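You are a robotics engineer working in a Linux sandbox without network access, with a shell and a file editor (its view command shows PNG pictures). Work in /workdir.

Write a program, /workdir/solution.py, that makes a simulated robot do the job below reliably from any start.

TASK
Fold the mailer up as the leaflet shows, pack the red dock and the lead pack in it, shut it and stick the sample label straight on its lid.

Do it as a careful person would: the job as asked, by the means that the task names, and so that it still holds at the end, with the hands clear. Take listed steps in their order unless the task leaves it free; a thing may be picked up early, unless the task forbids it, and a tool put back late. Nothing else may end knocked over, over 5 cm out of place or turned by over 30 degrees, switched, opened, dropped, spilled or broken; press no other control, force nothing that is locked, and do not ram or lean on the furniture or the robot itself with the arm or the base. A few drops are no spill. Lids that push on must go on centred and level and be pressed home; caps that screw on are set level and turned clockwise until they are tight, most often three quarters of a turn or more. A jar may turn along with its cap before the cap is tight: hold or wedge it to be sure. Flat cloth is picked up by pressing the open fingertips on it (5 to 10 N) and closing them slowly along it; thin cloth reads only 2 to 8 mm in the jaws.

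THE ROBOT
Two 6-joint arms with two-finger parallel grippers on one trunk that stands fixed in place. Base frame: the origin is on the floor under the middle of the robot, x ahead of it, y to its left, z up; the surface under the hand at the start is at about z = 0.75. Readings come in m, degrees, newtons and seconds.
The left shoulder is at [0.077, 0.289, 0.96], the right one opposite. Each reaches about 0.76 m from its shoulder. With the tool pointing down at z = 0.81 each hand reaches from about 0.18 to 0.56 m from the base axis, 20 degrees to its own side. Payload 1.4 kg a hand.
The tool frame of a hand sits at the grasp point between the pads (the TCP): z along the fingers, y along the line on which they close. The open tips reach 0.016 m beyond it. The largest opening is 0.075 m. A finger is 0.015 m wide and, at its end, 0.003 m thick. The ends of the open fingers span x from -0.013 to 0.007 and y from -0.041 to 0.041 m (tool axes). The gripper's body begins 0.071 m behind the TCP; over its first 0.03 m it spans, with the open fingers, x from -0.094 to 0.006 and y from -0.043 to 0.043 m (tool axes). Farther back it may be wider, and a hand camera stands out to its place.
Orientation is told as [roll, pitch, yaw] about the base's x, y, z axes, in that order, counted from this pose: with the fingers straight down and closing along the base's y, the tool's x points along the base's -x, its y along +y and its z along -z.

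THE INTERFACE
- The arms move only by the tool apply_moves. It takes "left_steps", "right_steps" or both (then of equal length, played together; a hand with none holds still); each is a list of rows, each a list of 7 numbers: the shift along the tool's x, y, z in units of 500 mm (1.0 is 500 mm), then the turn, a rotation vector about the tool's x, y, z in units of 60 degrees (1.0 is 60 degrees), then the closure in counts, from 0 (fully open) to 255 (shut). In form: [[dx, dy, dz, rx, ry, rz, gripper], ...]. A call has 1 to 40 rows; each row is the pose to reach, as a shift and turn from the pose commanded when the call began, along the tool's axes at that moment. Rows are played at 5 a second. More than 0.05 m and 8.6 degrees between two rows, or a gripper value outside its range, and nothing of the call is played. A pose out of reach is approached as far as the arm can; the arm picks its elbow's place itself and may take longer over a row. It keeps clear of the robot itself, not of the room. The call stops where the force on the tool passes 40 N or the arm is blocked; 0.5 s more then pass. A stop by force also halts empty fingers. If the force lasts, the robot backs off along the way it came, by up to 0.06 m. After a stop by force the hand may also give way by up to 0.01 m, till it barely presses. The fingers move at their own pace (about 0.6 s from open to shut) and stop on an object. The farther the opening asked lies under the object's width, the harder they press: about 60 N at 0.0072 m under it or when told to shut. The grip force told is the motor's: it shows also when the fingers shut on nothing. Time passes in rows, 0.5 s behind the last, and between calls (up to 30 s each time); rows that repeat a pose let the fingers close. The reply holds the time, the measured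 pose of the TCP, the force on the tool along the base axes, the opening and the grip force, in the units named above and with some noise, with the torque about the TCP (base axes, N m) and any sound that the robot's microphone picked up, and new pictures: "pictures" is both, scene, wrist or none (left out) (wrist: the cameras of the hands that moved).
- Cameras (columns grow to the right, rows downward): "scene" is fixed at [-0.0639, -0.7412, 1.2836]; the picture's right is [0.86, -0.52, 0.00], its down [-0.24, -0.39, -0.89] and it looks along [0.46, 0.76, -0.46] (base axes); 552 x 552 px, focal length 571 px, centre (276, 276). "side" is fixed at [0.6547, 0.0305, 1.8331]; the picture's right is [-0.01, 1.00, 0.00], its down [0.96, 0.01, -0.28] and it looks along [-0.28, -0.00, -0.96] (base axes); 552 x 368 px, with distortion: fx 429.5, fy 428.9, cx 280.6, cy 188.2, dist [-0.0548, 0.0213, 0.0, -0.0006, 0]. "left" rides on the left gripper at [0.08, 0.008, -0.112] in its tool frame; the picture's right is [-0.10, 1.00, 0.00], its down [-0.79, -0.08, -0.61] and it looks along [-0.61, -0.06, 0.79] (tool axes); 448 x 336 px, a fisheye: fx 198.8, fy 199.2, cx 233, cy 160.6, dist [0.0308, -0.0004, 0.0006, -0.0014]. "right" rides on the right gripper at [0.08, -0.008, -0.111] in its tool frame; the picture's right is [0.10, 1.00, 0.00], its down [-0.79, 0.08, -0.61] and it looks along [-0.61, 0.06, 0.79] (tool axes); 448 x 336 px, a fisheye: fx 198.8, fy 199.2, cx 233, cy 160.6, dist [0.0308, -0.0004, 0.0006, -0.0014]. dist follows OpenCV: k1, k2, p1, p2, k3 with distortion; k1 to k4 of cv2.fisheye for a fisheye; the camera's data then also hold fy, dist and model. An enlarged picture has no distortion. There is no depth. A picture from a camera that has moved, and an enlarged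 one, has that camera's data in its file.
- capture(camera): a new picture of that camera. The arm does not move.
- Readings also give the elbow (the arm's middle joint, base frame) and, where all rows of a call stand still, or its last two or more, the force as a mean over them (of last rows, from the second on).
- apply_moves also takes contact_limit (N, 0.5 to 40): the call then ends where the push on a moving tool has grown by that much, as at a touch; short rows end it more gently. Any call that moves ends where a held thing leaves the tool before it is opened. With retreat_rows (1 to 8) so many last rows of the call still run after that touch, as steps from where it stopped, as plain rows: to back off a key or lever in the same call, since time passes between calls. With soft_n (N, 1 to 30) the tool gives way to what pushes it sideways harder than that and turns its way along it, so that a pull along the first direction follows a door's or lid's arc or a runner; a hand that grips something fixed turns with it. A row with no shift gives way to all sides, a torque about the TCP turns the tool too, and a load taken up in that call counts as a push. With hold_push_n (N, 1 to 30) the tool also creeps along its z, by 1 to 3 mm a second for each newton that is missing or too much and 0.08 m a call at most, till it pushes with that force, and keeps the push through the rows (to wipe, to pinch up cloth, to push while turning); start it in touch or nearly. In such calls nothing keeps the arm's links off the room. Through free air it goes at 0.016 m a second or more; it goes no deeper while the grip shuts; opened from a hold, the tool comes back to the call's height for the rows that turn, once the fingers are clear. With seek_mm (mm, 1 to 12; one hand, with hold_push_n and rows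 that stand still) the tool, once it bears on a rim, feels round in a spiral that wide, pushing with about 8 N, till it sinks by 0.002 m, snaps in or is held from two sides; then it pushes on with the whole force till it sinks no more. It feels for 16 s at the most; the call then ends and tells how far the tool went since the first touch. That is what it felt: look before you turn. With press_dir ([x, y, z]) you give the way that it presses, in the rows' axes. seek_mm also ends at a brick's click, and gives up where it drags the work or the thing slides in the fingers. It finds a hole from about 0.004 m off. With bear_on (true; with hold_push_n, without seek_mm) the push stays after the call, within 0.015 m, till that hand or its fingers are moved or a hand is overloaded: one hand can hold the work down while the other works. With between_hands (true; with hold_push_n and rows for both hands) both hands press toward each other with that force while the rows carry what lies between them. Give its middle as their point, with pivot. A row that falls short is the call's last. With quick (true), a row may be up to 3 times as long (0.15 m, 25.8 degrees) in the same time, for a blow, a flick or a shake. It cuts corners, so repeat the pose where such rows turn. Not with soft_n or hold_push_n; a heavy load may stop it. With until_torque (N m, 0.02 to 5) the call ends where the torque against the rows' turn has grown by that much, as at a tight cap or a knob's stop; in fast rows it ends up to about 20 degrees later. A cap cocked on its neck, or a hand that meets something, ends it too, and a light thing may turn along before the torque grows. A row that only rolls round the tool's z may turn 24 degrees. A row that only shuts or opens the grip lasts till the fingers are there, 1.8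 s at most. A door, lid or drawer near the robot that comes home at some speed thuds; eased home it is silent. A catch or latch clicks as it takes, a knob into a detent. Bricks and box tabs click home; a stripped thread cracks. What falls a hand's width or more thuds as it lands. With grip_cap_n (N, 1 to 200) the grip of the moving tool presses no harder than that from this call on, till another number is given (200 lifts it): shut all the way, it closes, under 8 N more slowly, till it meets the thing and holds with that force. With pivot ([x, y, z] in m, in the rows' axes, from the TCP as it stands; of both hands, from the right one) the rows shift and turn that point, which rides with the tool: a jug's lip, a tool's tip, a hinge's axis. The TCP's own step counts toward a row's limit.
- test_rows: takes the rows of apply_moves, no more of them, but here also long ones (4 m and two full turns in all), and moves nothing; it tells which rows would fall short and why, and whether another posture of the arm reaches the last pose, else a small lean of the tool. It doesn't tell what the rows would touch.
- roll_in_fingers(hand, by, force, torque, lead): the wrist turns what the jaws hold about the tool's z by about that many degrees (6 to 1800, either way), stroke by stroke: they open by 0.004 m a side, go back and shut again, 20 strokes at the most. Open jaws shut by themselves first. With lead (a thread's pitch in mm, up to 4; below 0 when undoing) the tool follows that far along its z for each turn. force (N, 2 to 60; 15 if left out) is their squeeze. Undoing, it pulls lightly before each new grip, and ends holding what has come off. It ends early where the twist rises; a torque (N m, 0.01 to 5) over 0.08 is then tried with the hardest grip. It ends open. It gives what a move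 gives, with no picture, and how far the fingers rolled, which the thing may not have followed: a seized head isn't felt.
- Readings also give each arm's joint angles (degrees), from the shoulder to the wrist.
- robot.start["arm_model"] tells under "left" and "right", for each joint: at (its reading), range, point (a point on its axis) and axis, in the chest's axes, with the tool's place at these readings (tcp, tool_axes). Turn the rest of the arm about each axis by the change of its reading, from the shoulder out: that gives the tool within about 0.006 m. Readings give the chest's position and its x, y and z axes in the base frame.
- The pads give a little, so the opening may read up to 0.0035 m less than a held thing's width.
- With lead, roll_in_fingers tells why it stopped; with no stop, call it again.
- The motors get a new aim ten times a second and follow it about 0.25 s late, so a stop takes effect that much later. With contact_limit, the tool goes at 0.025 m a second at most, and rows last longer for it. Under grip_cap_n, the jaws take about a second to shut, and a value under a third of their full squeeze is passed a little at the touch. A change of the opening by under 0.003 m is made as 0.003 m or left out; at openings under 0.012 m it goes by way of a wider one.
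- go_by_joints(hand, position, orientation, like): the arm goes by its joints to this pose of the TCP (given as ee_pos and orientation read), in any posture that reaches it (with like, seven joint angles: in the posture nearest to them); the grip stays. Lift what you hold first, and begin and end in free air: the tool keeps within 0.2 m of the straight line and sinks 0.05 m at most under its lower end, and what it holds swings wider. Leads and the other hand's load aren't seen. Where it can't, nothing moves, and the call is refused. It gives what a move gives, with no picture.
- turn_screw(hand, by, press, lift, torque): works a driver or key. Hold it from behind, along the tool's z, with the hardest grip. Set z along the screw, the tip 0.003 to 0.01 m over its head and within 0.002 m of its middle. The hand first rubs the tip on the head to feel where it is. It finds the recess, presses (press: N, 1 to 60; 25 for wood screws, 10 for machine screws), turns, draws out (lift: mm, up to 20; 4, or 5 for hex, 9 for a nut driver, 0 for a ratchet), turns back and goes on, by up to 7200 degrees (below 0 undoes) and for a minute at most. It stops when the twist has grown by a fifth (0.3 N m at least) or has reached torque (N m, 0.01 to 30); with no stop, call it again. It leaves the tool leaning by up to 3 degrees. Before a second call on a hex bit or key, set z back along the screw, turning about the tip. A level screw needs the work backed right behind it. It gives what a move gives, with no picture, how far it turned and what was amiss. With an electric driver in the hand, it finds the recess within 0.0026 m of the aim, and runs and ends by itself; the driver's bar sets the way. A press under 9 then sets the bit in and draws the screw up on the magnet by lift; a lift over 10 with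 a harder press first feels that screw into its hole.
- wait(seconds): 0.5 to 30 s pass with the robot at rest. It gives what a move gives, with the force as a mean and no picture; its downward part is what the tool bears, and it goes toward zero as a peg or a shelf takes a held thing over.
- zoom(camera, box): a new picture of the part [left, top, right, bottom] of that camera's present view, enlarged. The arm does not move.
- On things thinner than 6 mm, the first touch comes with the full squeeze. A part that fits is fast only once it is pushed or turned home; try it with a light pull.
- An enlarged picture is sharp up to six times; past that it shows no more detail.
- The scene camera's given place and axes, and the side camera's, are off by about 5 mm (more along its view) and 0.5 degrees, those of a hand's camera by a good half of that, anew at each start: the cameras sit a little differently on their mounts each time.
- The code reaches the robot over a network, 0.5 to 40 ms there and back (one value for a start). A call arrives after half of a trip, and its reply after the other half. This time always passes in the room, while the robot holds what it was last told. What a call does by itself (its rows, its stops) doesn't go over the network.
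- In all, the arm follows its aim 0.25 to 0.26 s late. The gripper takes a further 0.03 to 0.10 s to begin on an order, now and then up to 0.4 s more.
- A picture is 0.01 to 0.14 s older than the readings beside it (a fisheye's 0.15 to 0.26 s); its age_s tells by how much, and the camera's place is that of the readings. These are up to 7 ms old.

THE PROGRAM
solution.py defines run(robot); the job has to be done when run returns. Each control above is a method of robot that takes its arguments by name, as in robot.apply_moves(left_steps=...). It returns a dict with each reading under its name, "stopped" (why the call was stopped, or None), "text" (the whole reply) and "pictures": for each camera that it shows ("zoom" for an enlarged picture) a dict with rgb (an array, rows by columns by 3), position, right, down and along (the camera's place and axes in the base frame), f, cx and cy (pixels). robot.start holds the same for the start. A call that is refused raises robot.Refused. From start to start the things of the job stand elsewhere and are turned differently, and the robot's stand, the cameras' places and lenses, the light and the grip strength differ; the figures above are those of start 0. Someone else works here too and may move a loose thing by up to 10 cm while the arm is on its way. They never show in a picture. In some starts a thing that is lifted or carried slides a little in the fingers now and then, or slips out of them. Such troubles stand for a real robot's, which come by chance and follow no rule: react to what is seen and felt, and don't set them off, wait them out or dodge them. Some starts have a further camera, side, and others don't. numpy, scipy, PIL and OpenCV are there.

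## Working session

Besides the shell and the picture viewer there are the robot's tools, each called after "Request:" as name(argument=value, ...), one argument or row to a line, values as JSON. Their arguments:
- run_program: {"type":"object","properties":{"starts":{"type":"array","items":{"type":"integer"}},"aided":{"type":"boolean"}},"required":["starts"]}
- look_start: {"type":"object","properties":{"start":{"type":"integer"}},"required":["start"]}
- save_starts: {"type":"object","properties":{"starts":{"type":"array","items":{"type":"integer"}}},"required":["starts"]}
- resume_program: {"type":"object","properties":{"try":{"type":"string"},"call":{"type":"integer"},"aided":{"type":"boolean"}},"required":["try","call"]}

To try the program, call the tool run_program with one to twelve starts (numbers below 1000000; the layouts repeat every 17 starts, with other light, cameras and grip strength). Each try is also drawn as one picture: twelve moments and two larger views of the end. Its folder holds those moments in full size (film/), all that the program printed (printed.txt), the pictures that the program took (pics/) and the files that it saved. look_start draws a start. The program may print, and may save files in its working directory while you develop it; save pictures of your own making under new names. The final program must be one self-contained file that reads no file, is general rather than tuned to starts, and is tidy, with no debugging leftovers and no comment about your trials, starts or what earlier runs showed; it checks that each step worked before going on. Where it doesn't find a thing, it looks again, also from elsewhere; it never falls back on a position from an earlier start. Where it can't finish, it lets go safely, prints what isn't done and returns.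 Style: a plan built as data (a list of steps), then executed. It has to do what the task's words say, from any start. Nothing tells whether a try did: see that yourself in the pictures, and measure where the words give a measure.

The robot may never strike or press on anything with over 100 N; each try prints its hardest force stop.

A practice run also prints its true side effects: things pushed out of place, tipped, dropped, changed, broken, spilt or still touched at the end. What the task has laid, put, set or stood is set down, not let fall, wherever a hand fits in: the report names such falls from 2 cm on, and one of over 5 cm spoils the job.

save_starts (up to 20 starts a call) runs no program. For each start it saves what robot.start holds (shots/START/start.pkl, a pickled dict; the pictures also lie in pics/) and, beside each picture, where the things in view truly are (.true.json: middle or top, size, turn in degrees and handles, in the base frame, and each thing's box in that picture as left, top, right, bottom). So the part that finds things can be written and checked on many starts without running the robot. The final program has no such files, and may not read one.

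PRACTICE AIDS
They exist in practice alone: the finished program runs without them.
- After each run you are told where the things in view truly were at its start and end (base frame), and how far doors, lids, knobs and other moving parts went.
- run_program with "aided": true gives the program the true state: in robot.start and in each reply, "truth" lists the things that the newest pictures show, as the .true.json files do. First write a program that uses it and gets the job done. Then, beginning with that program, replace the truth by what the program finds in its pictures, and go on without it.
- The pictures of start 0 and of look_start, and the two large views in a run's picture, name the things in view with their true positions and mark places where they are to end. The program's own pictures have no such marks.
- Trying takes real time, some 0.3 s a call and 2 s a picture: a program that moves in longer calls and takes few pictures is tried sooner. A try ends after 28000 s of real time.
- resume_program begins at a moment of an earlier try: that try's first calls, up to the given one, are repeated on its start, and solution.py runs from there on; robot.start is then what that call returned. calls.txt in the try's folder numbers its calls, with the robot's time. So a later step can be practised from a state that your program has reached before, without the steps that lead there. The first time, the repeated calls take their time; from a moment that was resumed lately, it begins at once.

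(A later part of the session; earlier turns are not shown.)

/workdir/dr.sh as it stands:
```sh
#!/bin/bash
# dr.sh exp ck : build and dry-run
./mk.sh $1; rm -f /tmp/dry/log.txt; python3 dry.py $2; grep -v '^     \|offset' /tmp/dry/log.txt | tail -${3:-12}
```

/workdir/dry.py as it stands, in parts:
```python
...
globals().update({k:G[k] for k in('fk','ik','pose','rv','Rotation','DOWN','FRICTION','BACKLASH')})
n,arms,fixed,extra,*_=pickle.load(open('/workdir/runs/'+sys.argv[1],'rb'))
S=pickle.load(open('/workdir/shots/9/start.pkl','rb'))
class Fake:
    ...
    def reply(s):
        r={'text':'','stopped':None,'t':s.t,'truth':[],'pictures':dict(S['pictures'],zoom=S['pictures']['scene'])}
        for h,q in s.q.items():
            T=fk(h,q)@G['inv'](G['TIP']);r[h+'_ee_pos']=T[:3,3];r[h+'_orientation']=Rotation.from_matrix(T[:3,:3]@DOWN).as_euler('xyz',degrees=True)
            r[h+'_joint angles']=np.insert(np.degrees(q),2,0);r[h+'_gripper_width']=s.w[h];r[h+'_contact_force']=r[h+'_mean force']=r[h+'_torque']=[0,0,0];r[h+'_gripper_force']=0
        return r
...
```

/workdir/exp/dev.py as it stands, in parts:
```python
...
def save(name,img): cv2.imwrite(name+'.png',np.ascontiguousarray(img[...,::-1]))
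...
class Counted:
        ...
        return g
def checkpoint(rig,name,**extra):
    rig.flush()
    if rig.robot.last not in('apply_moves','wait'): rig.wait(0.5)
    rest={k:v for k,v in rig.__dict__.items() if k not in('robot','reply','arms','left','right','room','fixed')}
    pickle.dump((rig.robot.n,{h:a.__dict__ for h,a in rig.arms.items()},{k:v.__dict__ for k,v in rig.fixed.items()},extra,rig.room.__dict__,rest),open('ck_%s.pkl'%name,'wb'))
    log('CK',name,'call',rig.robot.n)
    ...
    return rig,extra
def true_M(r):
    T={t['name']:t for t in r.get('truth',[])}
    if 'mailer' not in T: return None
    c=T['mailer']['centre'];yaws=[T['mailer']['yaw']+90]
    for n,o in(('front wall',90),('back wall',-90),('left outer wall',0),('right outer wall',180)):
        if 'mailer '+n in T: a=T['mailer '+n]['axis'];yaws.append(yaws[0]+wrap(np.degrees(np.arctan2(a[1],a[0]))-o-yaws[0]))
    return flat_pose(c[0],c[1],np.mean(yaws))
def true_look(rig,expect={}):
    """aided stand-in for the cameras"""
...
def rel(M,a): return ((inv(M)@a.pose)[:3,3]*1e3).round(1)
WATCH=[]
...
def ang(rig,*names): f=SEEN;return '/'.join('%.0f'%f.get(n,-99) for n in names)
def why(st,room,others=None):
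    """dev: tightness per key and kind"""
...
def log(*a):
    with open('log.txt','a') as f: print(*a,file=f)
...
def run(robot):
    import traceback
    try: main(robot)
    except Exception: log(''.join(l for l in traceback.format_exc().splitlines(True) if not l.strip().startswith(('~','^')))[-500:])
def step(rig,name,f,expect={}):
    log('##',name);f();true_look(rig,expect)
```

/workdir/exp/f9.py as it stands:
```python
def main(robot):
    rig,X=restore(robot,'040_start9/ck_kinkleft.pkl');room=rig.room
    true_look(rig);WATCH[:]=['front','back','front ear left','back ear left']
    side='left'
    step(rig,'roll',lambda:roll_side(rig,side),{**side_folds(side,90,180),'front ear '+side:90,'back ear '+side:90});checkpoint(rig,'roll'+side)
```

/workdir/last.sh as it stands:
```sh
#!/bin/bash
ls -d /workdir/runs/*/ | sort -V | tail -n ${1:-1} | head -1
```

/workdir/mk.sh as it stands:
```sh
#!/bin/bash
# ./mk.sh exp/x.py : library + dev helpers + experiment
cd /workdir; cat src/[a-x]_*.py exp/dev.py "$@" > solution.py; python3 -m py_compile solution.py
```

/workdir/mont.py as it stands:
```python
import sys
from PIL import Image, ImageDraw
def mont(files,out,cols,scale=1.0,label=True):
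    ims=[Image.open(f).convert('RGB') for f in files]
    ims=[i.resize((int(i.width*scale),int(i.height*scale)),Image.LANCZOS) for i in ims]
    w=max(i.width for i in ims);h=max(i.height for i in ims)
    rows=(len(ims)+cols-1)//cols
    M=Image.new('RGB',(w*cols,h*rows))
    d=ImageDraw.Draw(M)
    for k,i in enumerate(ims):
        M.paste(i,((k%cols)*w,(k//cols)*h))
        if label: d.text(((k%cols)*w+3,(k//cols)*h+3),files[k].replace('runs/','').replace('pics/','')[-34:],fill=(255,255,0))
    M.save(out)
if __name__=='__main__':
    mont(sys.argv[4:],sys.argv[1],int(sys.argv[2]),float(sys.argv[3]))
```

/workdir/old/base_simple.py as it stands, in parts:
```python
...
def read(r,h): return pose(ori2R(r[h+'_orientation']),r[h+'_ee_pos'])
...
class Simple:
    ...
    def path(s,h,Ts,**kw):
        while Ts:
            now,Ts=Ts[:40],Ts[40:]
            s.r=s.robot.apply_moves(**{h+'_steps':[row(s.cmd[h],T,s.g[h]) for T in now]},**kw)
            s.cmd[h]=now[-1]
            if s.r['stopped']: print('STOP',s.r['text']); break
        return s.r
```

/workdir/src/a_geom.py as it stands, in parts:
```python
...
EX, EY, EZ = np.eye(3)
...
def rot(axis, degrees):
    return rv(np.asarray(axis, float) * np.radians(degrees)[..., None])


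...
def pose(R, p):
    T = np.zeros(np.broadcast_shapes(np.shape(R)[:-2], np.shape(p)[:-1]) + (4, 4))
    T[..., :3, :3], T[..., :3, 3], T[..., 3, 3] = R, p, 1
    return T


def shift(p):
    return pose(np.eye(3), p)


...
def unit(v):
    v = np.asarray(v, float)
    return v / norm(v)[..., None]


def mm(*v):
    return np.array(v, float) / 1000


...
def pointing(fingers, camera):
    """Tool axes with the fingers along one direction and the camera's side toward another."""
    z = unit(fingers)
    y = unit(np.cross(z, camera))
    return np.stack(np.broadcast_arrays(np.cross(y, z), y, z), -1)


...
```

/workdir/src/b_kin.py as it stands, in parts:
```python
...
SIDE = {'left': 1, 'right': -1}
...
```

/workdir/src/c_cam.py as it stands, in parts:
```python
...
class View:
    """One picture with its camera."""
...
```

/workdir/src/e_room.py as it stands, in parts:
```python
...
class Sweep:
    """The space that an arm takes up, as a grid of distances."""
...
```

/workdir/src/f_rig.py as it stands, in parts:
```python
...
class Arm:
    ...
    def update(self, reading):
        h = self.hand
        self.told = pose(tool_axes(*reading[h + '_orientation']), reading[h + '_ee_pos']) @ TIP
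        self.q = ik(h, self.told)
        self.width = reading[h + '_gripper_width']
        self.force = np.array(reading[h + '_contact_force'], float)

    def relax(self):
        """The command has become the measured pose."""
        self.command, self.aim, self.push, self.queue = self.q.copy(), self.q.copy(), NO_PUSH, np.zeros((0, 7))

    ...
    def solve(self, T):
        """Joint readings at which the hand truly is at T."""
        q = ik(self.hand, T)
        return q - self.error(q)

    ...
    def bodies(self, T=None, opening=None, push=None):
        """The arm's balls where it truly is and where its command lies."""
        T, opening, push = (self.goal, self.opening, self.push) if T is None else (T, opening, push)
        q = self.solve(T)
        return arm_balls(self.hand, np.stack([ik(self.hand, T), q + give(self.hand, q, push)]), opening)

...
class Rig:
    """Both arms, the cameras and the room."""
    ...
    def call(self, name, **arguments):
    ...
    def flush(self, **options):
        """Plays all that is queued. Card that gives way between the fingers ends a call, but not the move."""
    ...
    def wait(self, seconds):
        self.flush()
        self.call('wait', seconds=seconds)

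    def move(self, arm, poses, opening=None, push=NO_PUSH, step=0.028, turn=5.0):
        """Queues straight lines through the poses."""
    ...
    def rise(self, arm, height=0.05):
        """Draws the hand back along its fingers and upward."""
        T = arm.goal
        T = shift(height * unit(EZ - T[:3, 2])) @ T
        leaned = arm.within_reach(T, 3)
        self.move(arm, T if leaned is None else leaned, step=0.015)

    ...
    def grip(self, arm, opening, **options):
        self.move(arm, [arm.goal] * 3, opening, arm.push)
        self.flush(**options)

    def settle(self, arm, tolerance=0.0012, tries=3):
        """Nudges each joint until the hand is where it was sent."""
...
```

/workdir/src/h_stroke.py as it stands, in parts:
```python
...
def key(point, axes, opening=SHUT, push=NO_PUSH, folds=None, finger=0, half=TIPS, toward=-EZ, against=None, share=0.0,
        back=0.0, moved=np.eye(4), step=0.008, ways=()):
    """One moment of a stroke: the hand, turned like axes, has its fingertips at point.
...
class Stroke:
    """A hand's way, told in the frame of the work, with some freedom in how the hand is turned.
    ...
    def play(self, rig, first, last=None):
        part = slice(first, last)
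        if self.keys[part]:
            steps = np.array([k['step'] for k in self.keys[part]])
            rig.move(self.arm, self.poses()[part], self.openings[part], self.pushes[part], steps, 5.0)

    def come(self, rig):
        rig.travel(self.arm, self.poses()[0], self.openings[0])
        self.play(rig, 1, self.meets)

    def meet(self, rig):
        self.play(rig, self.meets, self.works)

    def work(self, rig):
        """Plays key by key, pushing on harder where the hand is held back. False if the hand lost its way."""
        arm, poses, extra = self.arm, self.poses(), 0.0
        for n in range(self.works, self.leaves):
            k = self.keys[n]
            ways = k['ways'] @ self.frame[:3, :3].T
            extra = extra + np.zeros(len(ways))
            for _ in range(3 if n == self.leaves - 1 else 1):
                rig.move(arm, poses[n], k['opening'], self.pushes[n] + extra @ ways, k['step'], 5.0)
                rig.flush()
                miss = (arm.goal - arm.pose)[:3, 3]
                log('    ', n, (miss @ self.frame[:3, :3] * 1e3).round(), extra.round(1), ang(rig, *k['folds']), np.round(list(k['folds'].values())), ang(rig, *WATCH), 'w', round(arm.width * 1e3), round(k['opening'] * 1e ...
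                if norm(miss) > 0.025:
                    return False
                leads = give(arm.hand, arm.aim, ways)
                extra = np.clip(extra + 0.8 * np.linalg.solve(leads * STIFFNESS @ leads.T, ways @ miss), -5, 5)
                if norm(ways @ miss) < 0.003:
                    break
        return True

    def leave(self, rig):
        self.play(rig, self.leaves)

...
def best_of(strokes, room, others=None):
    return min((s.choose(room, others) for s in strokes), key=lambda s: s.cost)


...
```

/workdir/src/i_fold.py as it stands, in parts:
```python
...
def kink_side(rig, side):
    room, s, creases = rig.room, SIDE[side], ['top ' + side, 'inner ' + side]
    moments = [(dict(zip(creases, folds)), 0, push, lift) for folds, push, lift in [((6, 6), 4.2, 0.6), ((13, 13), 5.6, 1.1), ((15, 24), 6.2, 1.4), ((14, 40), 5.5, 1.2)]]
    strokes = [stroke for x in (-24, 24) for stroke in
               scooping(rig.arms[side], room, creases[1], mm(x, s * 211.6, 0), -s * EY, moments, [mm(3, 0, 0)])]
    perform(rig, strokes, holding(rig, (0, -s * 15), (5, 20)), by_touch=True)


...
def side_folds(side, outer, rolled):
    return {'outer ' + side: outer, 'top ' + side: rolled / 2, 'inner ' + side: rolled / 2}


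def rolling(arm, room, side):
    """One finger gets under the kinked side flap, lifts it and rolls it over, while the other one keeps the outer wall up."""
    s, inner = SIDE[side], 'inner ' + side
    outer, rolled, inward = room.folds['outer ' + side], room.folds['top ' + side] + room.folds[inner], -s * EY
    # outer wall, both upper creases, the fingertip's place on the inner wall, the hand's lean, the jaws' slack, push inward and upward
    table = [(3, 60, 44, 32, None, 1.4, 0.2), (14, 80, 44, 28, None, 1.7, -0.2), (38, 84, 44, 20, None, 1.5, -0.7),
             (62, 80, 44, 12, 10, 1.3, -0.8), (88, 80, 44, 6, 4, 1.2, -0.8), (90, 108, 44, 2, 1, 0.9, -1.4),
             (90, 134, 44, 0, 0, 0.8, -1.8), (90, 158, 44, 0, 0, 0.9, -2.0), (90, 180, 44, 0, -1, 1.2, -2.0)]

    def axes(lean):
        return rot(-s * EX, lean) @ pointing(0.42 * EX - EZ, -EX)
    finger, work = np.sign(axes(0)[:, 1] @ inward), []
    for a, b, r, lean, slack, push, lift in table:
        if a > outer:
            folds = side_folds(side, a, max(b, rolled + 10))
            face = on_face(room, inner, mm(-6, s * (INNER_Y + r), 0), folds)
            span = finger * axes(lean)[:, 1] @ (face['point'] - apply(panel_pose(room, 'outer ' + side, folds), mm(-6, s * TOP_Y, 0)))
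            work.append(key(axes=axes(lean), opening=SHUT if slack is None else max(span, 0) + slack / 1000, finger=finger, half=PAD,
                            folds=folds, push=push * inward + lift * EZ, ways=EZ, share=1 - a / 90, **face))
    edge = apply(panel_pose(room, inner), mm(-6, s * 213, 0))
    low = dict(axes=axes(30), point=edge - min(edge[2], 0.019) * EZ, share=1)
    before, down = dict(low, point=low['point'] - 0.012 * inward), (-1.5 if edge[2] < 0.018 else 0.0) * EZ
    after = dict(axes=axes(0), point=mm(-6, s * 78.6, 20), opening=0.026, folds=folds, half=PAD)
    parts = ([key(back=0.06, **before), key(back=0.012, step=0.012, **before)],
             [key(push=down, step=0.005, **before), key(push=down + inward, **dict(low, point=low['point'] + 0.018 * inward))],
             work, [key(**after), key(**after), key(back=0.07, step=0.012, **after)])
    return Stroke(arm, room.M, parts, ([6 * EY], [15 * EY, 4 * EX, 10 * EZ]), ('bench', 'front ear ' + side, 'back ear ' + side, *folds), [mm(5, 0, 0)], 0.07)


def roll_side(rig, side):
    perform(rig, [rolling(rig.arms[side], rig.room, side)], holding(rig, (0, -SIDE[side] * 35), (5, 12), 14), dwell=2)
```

```bash
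cd /workdir && python3 - <<'E'
p='src/i_fold.py';s=open(p).read()
a=s.index("    table = [(3, 60");b=s.index("    def axes(lean):")
s=s[:a]+"""    table = [(4, 62, 42, 32, None, 1.4, 0.2), (24, 62, 42, 28, None, 1.3, -0.6), (48, 62, 42, 20, None, 0.9, -1.1),
             (68, 66, 42, 12, 10, 0.5, -1.4), (77, 78, 43, 6, 8, 0.2, -1.7), (78, 100, 44, 3, 3, 0.1, -2.0), (79, 122, 44, 2, 0, 0.3, -2.2),
             (81, 142, 44, 0, 0, 0.8, -2.4), (85, 160, 44, 0, 0, 1.2, -2.4), (90, 180, 44, 0, -1, 1.6, -2.0)]

"""+s[b:]
s=s.replace("ways=EZ, share=1 - a / 90","ways=[inward, EZ], share=1 - a / 90")
open(p,'w').write(s)
E
./dr.sh exp/f9.py 040_start9/ck_kinkleft.pkl
```

```text
dry ok, t=21 
## roll
   plan left 0 0.23 [-0.4 -0.9  0.5  0.8 -0.5] 0.15 [ 0.4 -0.3  0.1  0.  -0. ]
CK rollleft call 268
```

Request:
resume_program(
  try="040_start9",
  call=251,
  aided=true,
)

```text
start 9: the program ran to its end; ended at 543 s after 18 calls; force stops 0; side effects: none; picture: runs/045_start9/film.png
truly, at the start (base frame, m): mailer middle [0.413, 0.03, 0.751], turned -87.0 degrees; red dock middle [0.404, -0.253, 0.779], turned 143.0 degrees; mailer inside top [0.417, 0.03, 0.752], turned -87.0 degrees; lead pack middle [0.344, -0.325, 0.765], turned 137.0 degrees; sample label middle [0.396, 0.39, 0.825], turned -60.0 degrees; mailer right inner wall middle [0.423, -0.15, 0.751], turned to -0.1 degrees (shut 90.0, open 0.0); sample tray middle [0.375, -0.288, 0.757], turned 140.0 degrees; mailer right wall top middle [0.421, -0.117, 0.751], turned to -0.1 degrees (shut 90.0, open 0.0); mailer right front ear middle [0.337, -0.075, 0.751], turned to 0.0 degrees (shut 90.0, open 0.0); mailer right outer wall middle [0.419, -0.083, 0.751], turned to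 0.1 degrees (shut 90.0, open 0.0); mailer left front ear middle [0.327, 0.127, 0.751], turned to 0.0 degrees (shut 90.0, open 0.0); mailer front wall middle [0.331, 0.026, 0.751], turned to 0.0 degrees (shut 90.0, open 0.0); mailer right back ear middle [0.5, -0.066, 0.751], turned to -0.0 degrees (shut 90.0, open 0.0); mailer left outer wall middle [0.407, 0.143, 0.751], turned to 0.0 degrees (shut 90.0, open 0.0); mailer left wall top middle [0.406, 0.177, 0.751], turned to -0.0 degrees (shut 90.0, open 0.0); mailer left inner wall middle [0.404, 0.211, 0.751], turned to -0.0 degrees (shut 90.0, open 0.0)
truly, at the end (base frame, m): mailer middle [0.396, 0.047, 0.751], turned -86.0 degrees; red dock middle [0.4, -0.252, 0.778], turned 145.0 degrees; mailer inside top [0.4, 0.048, 0.752], turned -86.0 degrees; lead pack middle [0.342, -0.325, 0.764], turned 139.0 degrees; sample label middle [0.396, 0.39, 0.825], turned -60.0 degrees; mailer left inner wall middle [0.39, 0.142, 0.82], turned to 73.3 degrees (shut 90.0, open 0.0); mailer right front ear middle [0.345, -0.057, 0.78], turned to -1.0 degrees (shut 90.0, open 0.0); mailer left front ear middle [0.354, 0.128, 0.786], turned to 77.5 degrees (shut 90.0, open 0.0); mailer left wall top middle [0.388, 0.169, 0.803], turned to 27.7 degrees (shut 90.0, open 0.0); mailer front wall middle [0.338, 0.043, 0.782], turned to 76.1 degrees (shut 90.0, open 0.0); mailer left outer wall middle [0.389, 0.148, 0.776], turned to 50.8 degrees (shut 90.0, open 0.0); mailer right outer wall middle [0.404, -0.065, 0.751], turned to 0.0 degrees (shut 90.0, open 0.0); mailer left back ear middle [0.438, 0.136, 0.788], turned to 71.8 degrees (shut 90.0, open 0.0); mailer right back ear middle [0.469, -0.049, 0.777], turned to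 -0.8 degrees (shut 90.0, open 0.0); mailer right wall top middle [0.407, -0.1, 0.751], turned to -0.0 degrees (shut 90.0, open 0.0); mailer back wall middle [0.463, 0.052, 0.779], turned to 60.7 degrees (shut 90.0, open 0.0)
truly, parts that move: mailer right inner wall turns from 90 (shut) to 0 (open) degrees: -0.1 at the start, -0.1 to -0 on the way, -0 at the end; mailer right wall top turns from 90 (shut) to 0 (open) degrees: -0.1 at the start, -0.1 to -0 on the way, -0 at the end; mailer right front ear turns from 90 (shut) to 0 (open) degrees: 0 at the start, -1 to 0 on the way, -1 at the end; mailer right outer wall turns from 90 (shut) to 0 (open) degrees: 0.1 at the start, 0 to 0.1 on the way, 0 at the end; mailer left front ear turns from 90 (shut) to 0 (open) degrees: 0 at the start, 0 to 90 on the way, 77.5 at the end; mailer front wall turns from 90 (shut) to 0 (open) degrees: 0 at the start, 0 to 76.1 on the way, 76.1 at the end; mailer right back ear turns from 90 (shut) to 0 (open) degrees: -0 at the start, -0.8 to -0 on the way, -0.8 at the end; mailer left outer wall turns from 90 (shut) to 0 (open) degrees: 0 at the start, 0 to 90.4 on the way, 50.8 at the end
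```

```bash
cd /workdir; cat $(./last.sh)/log.txt
```

```text
== t515 back=61 BEL=72 front=76 FEL=78 IL=23 lid=-48 WL=38 M [401.  46.] 3.8
## roll
   plan left 0 0.23 [-0.4 -0.9  0.5  0.8 -0.5] 0.15 [ 0.4 -0.3  0.1  0.  -0. ]
     4 [-3. -1. -3.] [0. 0.] 7/11/48 [ 4. 31. 31.] 76/61/78/72 w 0 0
     5 [ 3.  3. -0.] [ 0.5 -0.8] 29/11/48 [24. 31. 31.] 76/61/78/72 w 0 0
     6 [ 6. -2.  5.] [-0.1 -0.7] 52/10/47 [48. 31. 31.] 76/61/78/72 w 0 0
     7 [ 3. -0.  2.] [-0.3  0.5] 77/10/46 [68. 33. 33.] 75/61/85/82 w 46 47
     8 [3. 0. 0.] [-0.5  1.2] 90/11/50 [77. 39. 39.] 75/61/89/89 w 53 52
     9 [ 3. -2.  1.] [-0.5  1.2] 90/13/76 [78. 50. 50.] 75/61/90/89 w 53 51
     10 [ 2. -0. -1.] [-0.3  1.4] 90/12/104 [79. 61. 61.] 75/61/90/90 w 46 45
     11 [ 1.  6. -1.] [-0.2  1.2] 89/11/121 [81. 71. 71.] 75/61/89/89 w 38 38
     12 [ 0.  3. -6.] [-0.8  1.2] 90/21/129 [85. 80. 80.] 75/61/90/90 w 25 25
     13 [ -3.  -2. -11.] [-0.8 -0.7] 90/51/128 [90. 90. 90.] 75/61/90/90 w 6 5
     13 [-3. -2. -7.] [ 0.5 -5. ] 90/52/127 [90. 90. 90.] 75/61/90/90 w 6 5
     13 [-3. -1. -5.] [ 1.3 -5. ] 90/52/126 [90. 90. 90.] 75/61/90/90 w 6 5
== t543 back=61 BEL=72 front=76 FEL=78 IL=73 lid=-48 OL=51 TL=28 WL=38 M [401.  46.] 3.8
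CK rollleft call 269
```

```bash
cd /workdir && python3 - <<'E'
p='exp/dev.py';s=open(p).read()
a=s.index("def checkpoint(");b=s.index("def true_M(")
s=s[:a]+'''def state_of(rig,extra={}):
    rest={k:v for k,v in rig.__dict__.items() if k not in('robot','reply','arms','left','right','room','fixed')}
    fixed={k:{n:x for n,x in v.__dict__.items() if n not in('rgb','smooth')} for k,v in getattr(rig,'fixed',{}).items()}
    return pickle.dumps((rig.robot.n,{h:a.__dict__ for h,a in rig.arms.items()},fixed,extra,rig.room.__dict__,rest))
AUTO={};_call=Rig.call
def _logged(rig,name,**kw):
    r=_call(rig,name,**kw)
    if 'left_ee_pos' in r: AUTO[rig.robot.n]=state_of(rig)
    return r
Rig.call=_logged
def checkpoint(rig,name,**extra):
    rig.flush()
    if rig.robot.last not in('apply_moves','wait'): rig.wait(0.5)
    open('ck_%s.pkl'%name,'wb').write(state_of(rig,extra))
    log('CK',name,'call',rig.robot.n)
def load_state(path):
    if '@' in path: d,n=path.split('@');return pickle.loads(pickle.load(open('/workdir/runs/%s/auto.pkl'%d,'rb'))[int(n)])
    return pickle.load(open('/workdir/runs/'+path,'rb'))
def restore(robot,path):
    n,arms,fixed,extra,room,rest=load_state(path)
    rig=Rig(Counted(robot,n));rig.room.__dict__.update(room);rig.__dict__.update(rest)
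    for h in arms: rig.arms[h].__dict__.update(arms[h])
    rig.fixed={}
    for k,d in fixed.items(): v=View.__new__(View);v.__dict__=d;rig.fixed[k]=v
    return rig,extra
'''+s[b:]
s=s.replace("[-500:])\n","[-500:])\n    pickle.dump(AUTO,open('auto.pkl','wb'))\n")
open(p,'w').write(s)
p='dry.py';s=open(p).read()
s=s.replace("pickle.load(open('/workdir/runs/'+sys.argv[1],'rb'))","G['load_state'](sys.argv[1])")
open(p,'w').write(s)
p='src/h_stroke.py';s=open(p).read()
s=s.replace("log('    ', n, (miss","log('    ', n, '@%d' % rig.robot.n, (miss")
open(p,'w').write(s)
E
tail -5 runs/045_start9/calls.txt
cat > exp/p1.py <<'E'
def main(robot):
    rig,X=restore(robot,'040_start9/ck_kinkleft.pkl');room=rig.room;rig.robot.n=266
    M=room.M;a=rig.left
    def show(t): log(t,rel(M,a),a.width,rig.reply['left_gripper_force'],a.force.round(),ang(rig,'outer left','top left','inner left','front','back'))
    rig.call('wait',seconds=0.5);show('0')
    for cap in (15,30,60):
        rig.call('apply_moves',left_steps=[[0,0,0,0,0,0,255]]*4,grip_cap_n=cap);show(cap)
    for k in range(4):
        d=a.told[:3,:3].T@np.array([0,0,-0.012])/0.5
        rig.call('apply_moves',left_steps=[[*d/2,0,0,0,255],[*d,0,0,0,255]]);show('down')
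E
./mk.sh exp/p1.py
```

```text
265 535.2 s apply_moves
266 535.9 s apply_moves
267 538.5 s wait
268 540.8 s apply_moves
269 542.9 s apply_moves
```

Request:
resume_program(
  try="045_start9",
  call=266,
  aided=true,
)

```text
start 9: the program ran to its end; ended at 545 s after 8 calls; force stops 1, the hardest at 40 N; side effects: sample box is still touched; sample box left side is still touched; sample box left inner is still touched; picture: runs/046_start9/film.png
truly, at the start (base frame, m): mailer middle [0.413, 0.03, 0.751], turned -87.0 degrees; red dock middle [0.404, -0.253, 0.779], turned 143.0 degrees; mailer inside top [0.417, 0.03, 0.752], turned -87.0 degrees; lead pack middle [0.344, -0.325, 0.765], turned 137.0 degrees; sample label middle [0.396, 0.39, 0.825], turned -60.0 degrees; mailer right inner wall middle [0.423, -0.15, 0.751], turned to -0.1 degrees (shut 90.0, open 0.0); sample tray middle [0.375, -0.288, 0.757], turned 140.0 degrees; mailer right wall top middle [0.421, -0.117, 0.751], turned to -0.1 degrees (shut 90.0, open 0.0); mailer right front ear middle [0.337, -0.075, 0.751], turned to 0.0 degrees (shut 90.0, open 0.0); mailer right outer wall middle [0.419, -0.083, 0.751], turned to 0.1 degrees (shut 90.0, open 0.0); mailer left front ear middle [0.327, 0.127, 0.751], turned to 0.0 degrees (shut 90.0, open 0.0); mailer front wall middle [0.331, 0.026, 0.751], turned to 0.0 degrees (shut 90.0, open 0.0); mailer right back ear middle [0.5, -0.066, 0.751], turned to -0.0 degrees (shut 90.0, open 0.0); mailer left outer wall middle [0.407, 0.143, 0.751], turned to 0.0 degrees (shut 90.0, open 0.0); mailer left wall top middle [0.406, 0.177, 0.751], turned to -0.0 degrees (shut 90.0, open 0.0); mailer left inner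 wall middle [0.404, 0.211, 0.751], turned to -0.0 degrees (shut 90.0, open 0.0)
truly, at the end (base frame, m): mailer middle [0.397, 0.047, 0.751], turned -86.0 degrees; red dock middle [0.4, -0.252, 0.778], turned 145.0 degrees; mailer inside top [0.401, 0.048, 0.752], turned -86.0 degrees; lead pack middle [0.342, -0.325, 0.764], turned 139.0 degrees; sample label middle [0.396, 0.39, 0.825], turned -60.0 degrees; mailer left inner wall middle [0.391, 0.124, 0.787], turned to 126.7 degrees (shut 90.0, open 0.0); mailer left outer wall middle [0.391, 0.128, 0.783], turned to 90.3 degrees (shut 90.0, open 0.0); mailer left wall top middle [0.391, 0.126, 0.816], turned to 52.9 degrees (shut 90.0, open 0.0); mailer left front ear middle [0.355, 0.123, 0.786], turned to 89.9 degrees (shut 90.0, open 0.0); mailer left back ear middle [0.437, 0.129, 0.788], turned to 89.8 degrees (shut 90.0, open 0.0); mailer front wall middle [0.339, 0.043, 0.782], turned to 77.0 degrees (shut 90.0, open 0.0); mailer right outer wall middle [0.404, -0.065, 0.751], turned to 0.0 degrees (shut 90.0, open 0.0); mailer right front ear middle [0.345, -0.057, 0.78], turned to -1.0 degrees (shut 90.0, open 0.0); mailer back wall middle [0.463, 0.052, 0.779], turned to 60.7 degrees (shut 90.0, open 0.0); mailer right back ear middle [0.469, -0.049, 0.777], turned to -0.8 degrees (shut 90.0, open 0.0); mailer right wall top middle [0.407, -0.1, 0.751], turned to -0.0 degrees (shut 90.0, open 0.0)
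truly, parts that move: mailer right inner wall turns from 90 (shut) to 0 (open) degrees: -0.1 at the start, -0.1 to -0 on the way, -0 at the end; mailer right wall top turns from 90 (shut) to 0 (open) degrees: -0.1 at the start, -0.1 to -0 on the way, -0 at the end; mailer right front ear turns from 90 (shut) to 0 (open) degrees: 0 at the start, -1 to 0 on the way, -1 at the end; mailer right outer wall turns from 90 (shut) to 0 (open) degrees: 0.1 at the start, 0 to 0.1 on the way, 0 at the end; mailer left front ear turns from 90 (shut) to 0 (open) degrees: 0 at the start, 0 to 90 on the way, 89.9 at the end; mailer front wall turns from 90 (shut) to 0 (open) degrees: 0 at the start, 0 to 77 on the way, 77 at the end; mailer right back ear turns from 90 (shut) to 0 (open) degrees: -0 at the start, -0.8 to -0 on the way, -0.8 at the end; mailer left outer wall turns from 90 (shut) to 0 (open) degrees: 0 at the start, 0 to 90.4 on the way, 90.3 at the end
```

```bash
cd /workdir; cat $(./last.sh)/log.txt
```

```text
0 [-5.5 78.4 24.8] 0.0062 7.8 [-1.  4. 12.] 90/52/126/76/61
15 [-5.5 78.7 24.7] 0.0059 12.7 [-1.  4. 12.] 90/53/126/76/61
30 [-5.5 78.6 24.7] 0.0053 28.4 [-2.  5. 13.] 90/53/126/76/61
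60 [-5.5 78.6 24.7] 0.0053 51.1 [-3.  5. 13.] 90/53/127/76/61
down [-5.7 78.5 24.5] 0.0053 50.2 [-3.  6. 22.] 90/53/127/76/61
down [-7.1 79.2 21.2] 0.0053 50.8 [-6.  9. 29.] 90/53/127/77/61
   ! 273 stops so far: 1, the hardest at 40 N
   ! 273 stopped in row 2 (left hand): the force on the tool passed its limit at 40 N (the readings are from after the stop); the commanded pose is now the measured one
down [-4.  79.4 25.6] 0.0053 50.5 [-2.  1.  5.] 90/53/127/77/61
   ! 274 stops so far: 1, the hardest at 40 N
down [-3.9 79.6 25.5] 0.0053 50.9 [-4.  2. 11.] 90/53/127/77/61
```

```bash
cd /workdir
cat > exp/p2.py <<'E'
def ridge_press(arm,room,side,force=25):
    s=SIDE[side];strokes=[]
    for x in(-38,36):
      for yaw in (0,35):
        for roll in(-90,0,90,180):
            z=rot(EZ,-s*yaw)@unit([0,s*1.7,-1]);axes=rot(z,roll)@pointing(z,-EX)
            tips=dict(point=mm(x,s*77.5,69)+0.006*z,axes=axes)
            parts=([key(**dict(tips,point=tips['point']+mm(0,-s*35,25))),key(**dict(tips,point=tips['point']+0.008*EZ))],[key(push=-1.5*EZ,step=0.002,**tips)],
                   [key(push=-f*EZ,**tips) for f in(6,12,18,force)],[key(**tips),key(**dict(tips,point=tips['point']+mm(0,-s*35,25)))])
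            strokes.append(Stroke(arm,room.M,parts,([12*EX,12*EY,20*EZ],()),tuple(side_folds(side,0,0))+('front ear '+side,'back ear '+side),[mm(3,0,0)]))
    return strokes
def main(robot):
    rig,X=restore(robot,'040_start9/ck_kinkleft.pkl');room=rig.room;rig.robot.n=266
    M=room.M;a,b=rig.left,rig.right
    def show(t): log(t,rel(M,a),rel(M,b),a.width,rig.reply['left_gripper_force'],b.force.round(),ang(rig,'outer left','top left','inner left','front','back'))
    rig.call('wait',seconds=0.5);show('0')
    room.folds.update({'outer left':90,'top left':53,'inner left':127,'front ear left':90,'back ear left':90})
    if not rig.reply['truth']:
        robot.q['left']=a.q=a.solve(M@pose(pointing(0.42*EX-EZ,-EX),mm(-5.5,78.4,25)));robot.q['right']=b.q=b.solve(M@pose(pointing([0.23,0.41,-0.88],[-0.73,-0.53,-0.44]),mm(-1,-36,3)));rig.reply=robot.reply()
    for arm,w in((a,0.005),(b,0)):
        rig.call('go_by_joints',hand=arm.hand,position=list(rig.reply[arm.hand+'_ee_pos']),orientation=list(rig.reply[arm.hand+'_orientation']));arm.relax();arm.opening=arm.sent_opening=w
    show('1')
    rig.rise(b,0.07)
    others=Sweep(a.bodies());S=ridge_press(b,room,'left');st=best_of(S,room,others);log([round(s.tight,2) for s in S],S.index(st))
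    if st.tight>0.9: why(st,room,others);return
    st.come(rig);rig.settle(b);show('come');st.meet(rig);rig.flush();show('meet')
    for n in range(st.works,st.leaves):
        st.play(rig,n,n+1);rig.flush();show(n)
    for h in SIDE: save(h,rig.call('capture',camera=h)['pictures'][h]['rgb'])
    rig.grip(a,0,grip_cap_n=30);show('grip')
    st.leave(rig);rig.flush();show('left')
    rig.grip(a,0.025);show('open')
E
./dr.sh exp/p2.py 040_start9/ck_kinkleft.pkl 20
```

```text
dry ok, t=16 
0 [-29.7 194.3  50.6] [-17.6 -28.   65.1] 0.0507 0 [0. 0. 0.] -99/-99/-99/-99/-99
1 [-6.2 77.4 24.5] [ -0.7 -35.4   2.9] 0.0507 0 [0. 0. 0.] -99/-99/-99/-99/-99
[np.float64(0.95), np.float64(0.91), np.float64(1.38), np.float64(0.71), np.float64(0.96), np.float64(0.88), np.float64(1.5), np.float64(0.85), np.float64(1.2), np.float64(0.4), np.float64(1.09), np.float64(0.75), np.float64(1.61), np.float64(0.45), np.float64(1.25), np.float64(0.78)] 9
come [-6.2 77.4 24.5] [43.5 83.6 77.5] 0.0507 0 [0. 0. 0.] -99/-99/-99/-99/-99
meet [-6.2 77.4 24.5] [43.7 83.6 69.7] 0.0507 0 [0. 0. 0.] -99/-99/-99/-99/-99
3 [-6.2 77.4 24.5] [43.7 83.6 69.7] 0.0507 0 [0. 0. 0.] -99/-99/-99/-99/-99
4 [-6.2 77.4 24.5] [43.7 83.6 69.7] 0.0507 0 [0. 0. 0.] -99/-99/-99/-99/-99
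5 [-6.2 77.4 24.5] [43.7 83.6 69.7] 0.0507 0 [0. 0. 0.] -99/-99/-99/-99/-99
6 [-6.2 77.4 24.5] [43.7 83.6 69.7] 0.0507 0 [0. 0. 0.] -99/-99/-99/-99/-99
grip [-6.2 77.4 24.5] [43.7 83.6 69.7] 0.0 0 [0. 0. 0.] -99/-99/-99/-99/-99
left [-6.2 77.4 24.5] [42.  51.6 93.9] 0.0 0 [0. 0. 0.] -99/-99/-99/-99/-99
open [-6.1 77.4 24.4] [42.  51.6 93.9] 0.025 0 [0. 0. 0.] -99/-99/-99/-99/-99
```

Request:
resume_program(
  try="045_start9",
  call=266,
  aided=true,
)

```text
start 9: the program ran to its end; ended at 559 s after 17 calls; force stops 0; side effects: sample box left inner is still touched; picture: runs/047_start9/film.png
truly, at the start (base frame, m): mailer middle [0.413, 0.03, 0.751], turned -87.0 degrees; red dock middle [0.404, -0.253, 0.779], turned 143.0 degrees; mailer inside top [0.417, 0.03, 0.752], turned -87.0 degrees; lead pack middle [0.344, -0.325, 0.765], turned 137.0 degrees; sample label middle [0.396, 0.39, 0.825], turned -60.0 degrees; mailer right inner wall middle [0.423, -0.15, 0.751], turned to -0.1 degrees (shut 90.0, open 0.0); sample tray middle [0.375, -0.288, 0.757], turned 140.0 degrees; mailer right wall top middle [0.421, -0.117, 0.751], turned to -0.1 degrees (shut 90.0, open 0.0); mailer right front ear middle [0.337, -0.075, 0.751], turned to 0.0 degrees (shut 90.0, open 0.0); mailer right outer wall middle [0.419, -0.083, 0.751], turned to 0.1 degrees (shut 90.0, open 0.0); mailer left front ear middle [0.327, 0.127, 0.751], turned to 0.0 degrees (shut 90.0, open 0.0); mailer front wall middle [0.331, 0.026, 0.751], turned to 0.0 degrees (shut 90.0, open 0.0); mailer right back ear middle [0.5, -0.066, 0.751], turned to -0.0 degrees (shut 90.0, open 0.0); mailer left outer wall middle [0.407, 0.143, 0.751], turned to 0.0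 degrees (shut 90.0, open 0.0); mailer left wall top middle [0.406, 0.177, 0.751], turned to -0.0 degrees (shut 90.0, open 0.0); mailer left inner wall middle [0.404, 0.211, 0.751], turned to -0.0 degrees (shut 90.0, open 0.0)
truly, at the end (base frame, m): mailer middle [0.396, 0.05, 0.751], turned -86.0 degrees; red dock middle [0.4, -0.252, 0.778], turned 145.0 degrees; mailer inside top [0.4, 0.051, 0.752], turned -86.0 degrees; lead pack middle [0.342, -0.325, 0.764], turned 139.0 degrees; sample label middle [0.396, 0.39, 0.825], turned -60.0 degrees; mailer left inner wall middle [0.392, 0.118, 0.789], turned to 118.9 degrees (shut 90.0, open 0.0); mailer left outer wall middle [0.391, 0.131, 0.783], turned to 89.8 degrees (shut 90.0, open 0.0); mailer left wall top middle [0.391, 0.129, 0.817], turned to 43.9 degrees (shut 90.0, open 0.0); mailer left front ear middle [0.357, 0.127, 0.785], turned to 89.4 degrees (shut 90.0, open 0.0); mailer left back ear middle [0.437, 0.132, 0.788], turned to 89.4 degrees (shut 90.0, open 0.0); mailer back wall middle [0.462, 0.054, 0.779], turned to 60.7 degrees (shut 90.0, open 0.0); mailer front wall middle [0.339, 0.047, 0.782], turned to 79.5 degrees (shut 90.0, open 0.0); mailer lid middle [0.527, 0.058, 0.817], turned to -49.0 degrees (shut 90.0, open 0.0); mailer left lid wing middle [0.519, 0.149, 0.831], turned to 38.0 degrees (shut 90.0, open 0.0); mailer right back ear middle [0.468, -0.046, 0.777], turned to -0.8 degrees (shut 90.0, open 0.0); mailer right lid wing middle [0.533, -0.038, 0.817], turned to 0.1 degrees (shut 90.0, open 0.0)
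truly, parts that move: mailer right inner wall turns from 90 (shut) to 0 (open) degrees: -0.1 at the start, -0.1 to -0 on the way, -0 at the end; mailer right wall top turns from 90 (shut) to 0 (open) degrees: -0.1 at the start, -0.1 to -0 on the way, -0 at the end; mailer right front ear turns from 90 (shut) to 0 (open) degrees: 0 at the start, -1 to 0 on the way, -1 at the end; mailer right outer wall turns from 90 (shut) to 0 (open) degrees: 0.1 at the start, 0 to 0.1 on the way, 0 at the end; mailer left front ear turns from 90 (shut) to 0 (open) degrees: 0 at the start, 0 to 90.2 on the way, 89.4 at the end; mailer front wall turns from 90 (shut) to 0 (open) degrees: 0 at the start, 0 to 79.5 on the way, 79.5 at the end; mailer right back ear turns from 90 (shut) to 0 (open) degrees: -0 at the start, -0.8 to -0 on the way, -0.8 at the end; mailer left outer wall turns from 90 (shut) to 0 (open) degrees: 0 at the start, 0 to 90.4 on the way, 89.8 at the end
```

```bash
cd /workdir; cat $(./last.sh)/log.txt | cut -c1-200
```

```text
0 [-5.5 78.4 24.8] [ -2.9 -37.9   4.1] 0.0062 7.8 [-5. -5. 21.] 90/52/126/76/61
1 [-3.8 79.6 25.9] [ -1.2 -36.7   6.6] 0.0062 6.2 [-1. -3.  4.] 90/53/126/76/61
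[np.float64(1.09), np.float64(1.0), np.float64(1.48), np.float64(0.78), np.float64(1.09), np.float64(1.02), np.float64(1.58), np.float64(0.93), np.float64(0.98), np.float64(0.26), np.float64(0.93), np
come [-3.9 79.5 25.9] [42.6 87.  79.6] 0.0059 5.8 [3. 2. 0.] 90/53/126/78/61
meet [-4.  78.2 26.1] [40.6 84.6 69.5] 0.0081 17.2 [ 0. -0.  2.] 90/48/127/78/61
3 [-3.9 78.7 26. ] [40.7 84.2 67.6] 0.0076 16.8 [ 1. -0.  9.] 90/49/128/78/61
4 [-4.  79.2 25.7] [40.6 83.7 65.6] 0.007 14.0 [-2. -3. 14.] 90/50/127/78/61
5 [-3.9 79.4 25.7] [40.1 83.1 64.1] 0.0064 12.0 [ 1.  0. 21.] 90/51/127/79/61
6 [-3.9 79.5 25.6] [38.6 81.8 60.3] 0.0062 10.2 [-1. -1. 27.] 90/52/126/79/61
grip [-3.1 79.9 26. ] [38.6 81.8 60.1] 0.0056 27.0 [-1. -1. 28.] 90/53/126/79/61
left [-3.4 79.8 26.2] [40.4 49.6 82.3] 0.0056 27.0 [ 5.  3. -0.] 90/53/126/80/61
open [-3.  80.8 26.2] [39.4 48.9 81.9] 0.0252 0.4 [ 6.  2. -2.] 90/44/119/80/61
```

```bash
cd /workdir && D=$(./last.sh); python3 mont.py v/a.png 2 1.5 $D/{left,right}.png
```

```text
(no output)
```

View /workdir/v/a.png

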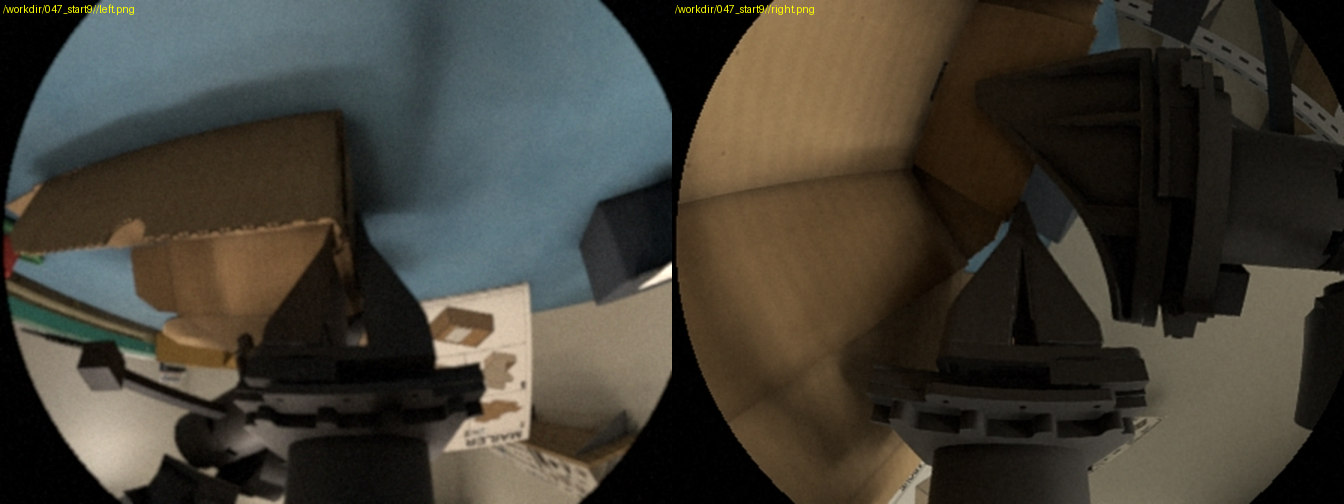

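```bash
cd /workdir && tail -2 runs/047_start9/calls.txt; python3 - <<'E'
s=open('exp/p2.py').read()
s=s[:s.index('def main')].replace("+0.006*z","+0.011*z")+'''def main(robot):
    rig,X=restore(robot,'047_start9@283');room=rig.room;true_look(rig)
    M=room.M;a,b=rig.left,rig.right
    def show(t): log(t,rig.robot.n,rel(M,a),rel(M,b),a.width,rig.reply['left_gripper_force'],b.force.round(),ang(rig,'outer left','top left','inner left','front','back'))
    T0=shift(M[:3,:3]@[0,0.0786-rel(M,a)[1]/1e3,0])@a.goal
    rig.move(a,shift(-0.007*M[:3,1])@T0,0.019,-1.0*M[:3,1]);rig.flush();show('slack')
    others=Sweep(a.bodies());S=ridge_press(b,room,'left')[8:];st=best_of(S,room,others);log(np.round([s.tight for s in S],2),S.index(st))
    if st.tight>0.9: why(st,room,others);return
    st.come(rig);rig.settle(b);show('come');st.meet(rig);rig.flush();show('meet')
    for n in range(st.works,st.leaves):
        st.play(rig,n,n+1);rig.flush();show(n)
    for h in SIDE: save(h,rig.call('capture',camera=h)['pictures'][h]['rgb'])
    rig.move(a,T0,0.0,-1.0*M[:3,1]);rig.grip(a,0,grip_cap_n=30);show('grip')
    st.leave(rig);rig.flush();show('left')
    rig.grip(a,0.025);show('open')
'''
open('exp/p3.py','w').write(s)
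E
./dr.sh exp/p3.py 047_start9@283 3
```

```text
282 557.2 s apply_moves
283 558.7 s apply_moves
dry ok, t=15 
grip 297 [-3.6 77.3 25.8] [44.  88.1 67.3] 0.0 0 [0. 0. 0.] -99/-99/-99/-99/-99
left 298 [-3.6 77.3 25.8] [42.2 56.  91.3] 0.0 0 [0. 0. 0.] -99/-99/-99/-99/-99
open 299 [-3.6 77.2 25.8] [42.2 56.  91.3] 0.025 0 [0. 0. 0.] -99/-99/-99/-99/-99
```

Request:
resume_program(
  try="047_start9",
  call=283,
  aided=true,
)

```text
start 9: the program ran to its end; ended at 581 s after 16 calls; force stops 0; side effects: sample box left inner is still touched; picture: runs/048_start9/film.png
truly, at the start (base frame, m): mailer middle [0.413, 0.03, 0.751], turned -87.0 degrees; red dock middle [0.404, -0.253, 0.779], turned 143.0 degrees; mailer inside top [0.417, 0.03, 0.752], turned -87.0 degrees; lead pack middle [0.344, -0.325, 0.765], turned 137.0 degrees; sample label middle [0.396, 0.39, 0.825], turned -60.0 degrees; mailer right inner wall middle [0.423, -0.15, 0.751], turned to -0.1 degrees (shut 90.0, open 0.0); sample tray middle [0.375, -0.288, 0.757], turned 140.0 degrees; mailer right wall top middle [0.421, -0.117, 0.751], turned to -0.1 degrees (shut 90.0, open 0.0); mailer right front ear middle [0.337, -0.075, 0.751], turned to 0.0 degrees (shut 90.0, open 0.0); mailer right outer wall middle [0.419, -0.083, 0.751], turned to 0.1 degrees (shut 90.0, open 0.0); mailer left front ear middle [0.327, 0.127, 0.751], turned to 0.0 degrees (shut 90.0, open 0.0); mailer front wall middle [0.331, 0.026, 0.751], turned to 0.0 degrees (shut 90.0, open 0.0); mailer right back ear middle [0.5, -0.066, 0.751], turned to -0.0 degrees (shut 90.0, open 0.0); mailer left outer wall middle [0.407, 0.143, 0.751], turned to 0.0 degrees (shut 90.0, open 0.0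); mailer left wall top middle [0.406, 0.177, 0.751], turned to -0.0 degrees (shut 90.0, open 0.0); mailer left inner wall middle [0.404, 0.211, 0.751], turned to -0.0 degrees (shut 90.0, open 0.0)
truly, at the end (base frame, m): mailer middle [0.396, 0.043, 0.751], turned -87.0 degrees; red dock middle [0.4, -0.252, 0.778], turned 145.0 degrees; mailer inside top [0.4, 0.044, 0.752], turned -87.0 degrees; lead pack middle [0.342, -0.325, 0.764], turned 139.0 degrees; sample label middle [0.396, 0.39, 0.825], turned -60.0 degrees; mailer left inner wall middle [0.392, 0.111, 0.788], turned to 107.3 degrees (shut 90.0, open 0.0); mailer left outer wall middle [0.392, 0.125, 0.783], turned to 89.3 degrees (shut 90.0, open 0.0); mailer left wall top middle [0.392, 0.123, 0.816], turned to 54.6 degrees (shut 90.0, open 0.0); mailer left front ear middle [0.358, 0.12, 0.785], turned to 89.3 degrees (shut 90.0, open 0.0); mailer left back ear middle [0.438, 0.125, 0.788], turned to 89.1 degrees (shut 90.0, open 0.0); mailer back wall middle [0.463, 0.047, 0.779], turned to 60.9 degrees (shut 90.0, open 0.0); mailer front wall middle [0.34, 0.041, 0.782], turned to 80.4 degrees (shut 90.0, open 0.0); mailer left lid wing middle [0.52, 0.141, 0.832], turned to 37.9 degrees (shut 90.0, open 0.0); mailer lid middle [0.527, 0.05, 0.817], turned to -49.1 degrees (shut 90.0, open 0.0); mailer right back ear middle [0.467, -0.054, 0.777], turned to -0.8 degrees (shut 90.0, open 0.0); mailer right lid wing middle [0.532, -0.046, 0.817], turned to 0.1 degrees (shut 90.0, open 0.0)
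truly, parts that move: mailer right inner wall turns from 90 (shut) to 0 (open) degrees: -0.1 at the start, -0.1 to -0 on the way, -0 at the end; mailer right wall top turns from 90 (shut) to 0 (open) degrees: -0.1 at the start, -0.1 to -0 on the way, -0 at the end; mailer right front ear turns from 90 (shut) to 0 (open) degrees: 0 at the start, -1 to 0 on the way, -1 at the end; mailer right outer wall turns from 90 (shut) to 0 (open) degrees: 0.1 at the start, 0 to 0.1 on the way, 0 at the end; mailer left front ear turns from 90 (shut) to 0 (open) degrees: 0 at the start, 0 to 90.2 on the way, 89.3 at the end; mailer front wall turns from 90 (shut) to 0 (open) degrees: 0 at the start, 0 to 80.4 on the way, 80.4 at the end; mailer right back ear turns from 90 (shut) to 0 (open) degrees: -0 at the start, -0.8 to -0 on the way, -0.8 at the end; mailer left outer wall turns from 90 (shut) to 0 (open) degrees: 0 at the start, 0 to 90.4 on the way, 89.3 at the end
```

```bash
cd /workdir; cat $(./last.sh)/log.txt | cut -c1-200
```

```text
== t559 back=61 BEL=89 front=80 FEL=89 IL=119 lid=-49 OL=90 TL=44 WL=38 M [401.  49.] 3.4
slack 285 [-4.4 66.4 26.6] [39.  46.3 81.8] 0.0193 0.4 [ 6.  2. -2.] 90/43/119/80/61
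[1.19 0.55 1.34 1.13 1.9  0.64 1.93 1.29] 1
come 289 [-4.4 66.3 26.5] [42.  89.6 70.8] 0.0193 0.4 [ 2.  1. -1.] 90/43/119/80/61
meet 290 [-4.5 66.3 26.5] [40.2 89.4 66.4] 0.0193 0.6 [ 1. -0.  3.] 90/44/118/80/61
3 291 [-4.5 66.6 26.4] [41.1 88.8 64.9] 0.0193 0.6 [-1. -1.  7.] 90/47/116/80/61
4 292 [-4.4 66.9 26.3] [40.5 88.1 61.5] 0.0193 0.2 [-4. -3. 14.] 89/63/100/80/61
5 293 [-4.4 66.9 26.3] [40.6 87.  59.5] 0.0193 0.5 [-3. -2. 19.] 89/66/98/80/61
6 294 [-4.5 67.1 26. ] [39.2 85.7 55.9] 0.0193 1.0 [ 2. -0. 27.] 89/68/96/80/61
grip 297 [-4.5 72.5 25.7] [39.  85.4 55.8] 0.0056 30.8 [ 1. -0. 28.] 90/69/111/80/61
left 298 [-4.8 71.  26.1] [38.7 55.  81.2] 0.0056 30.6 [ 6.  3. -1.] 90/67/113/80/61
open 299 [-3.7 70.  26.5] [38.2 54.6 80.7] 0.0249 0.2 [ 6.  3. -2.] 89/55/107/80/61
```

```bash
cd /workdir && tail -1 runs/048_start9/calls.txt; python3 - <<'E'
s=open('exp/p3.py').read()
s=s[:s.index('def main')]+'''def main(robot):
    rig,X=restore(robot,'048_start9@299');room=rig.room;true_look(rig)
    M=room.M;a,b=rig.left,rig.right
    rig.move(a,a.goal,0.07);rig.move(a,shift([-0.03,0.02,0.09])@a.goal,step=0.01);rig.flush(grip_cap_n=200)
    true_look(rig,{'outer left':51,'top left':38,'inner left':62})
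    side='right'
    for k in range(3):
        step(rig,'kink',lambda:kink_side(rig,side),side_folds(side,0,22))
        if room.folds['inner '+side]+room.folds['top '+side]>14: break
    else: return
    checkpoint(rig,'kink'+side);WATCH[:]=['front','back','front ear right','back ear right']
    step(rig,'roll',lambda:roll_side(rig,side))
'''
open('exp/p4.py','w').write(s)
E
./dr.sh exp/p4.py 048_start9@299 22
```

```text
299 581.3 s apply_moves
dry ok, t=43 
## kink
   plan right 2 0.0 [0. 0. 0. 0. 0.] 0.0 [ 0.3  0.1 -0.1  0.  -0.1]
CK kinkright call 312
## roll
   plan right 0 0.52 [-1.9 -0.1 -0.8 -0.5 -0.1] 0.84 [-0.5  1.3 -0.8  1.6 -1.5]
```

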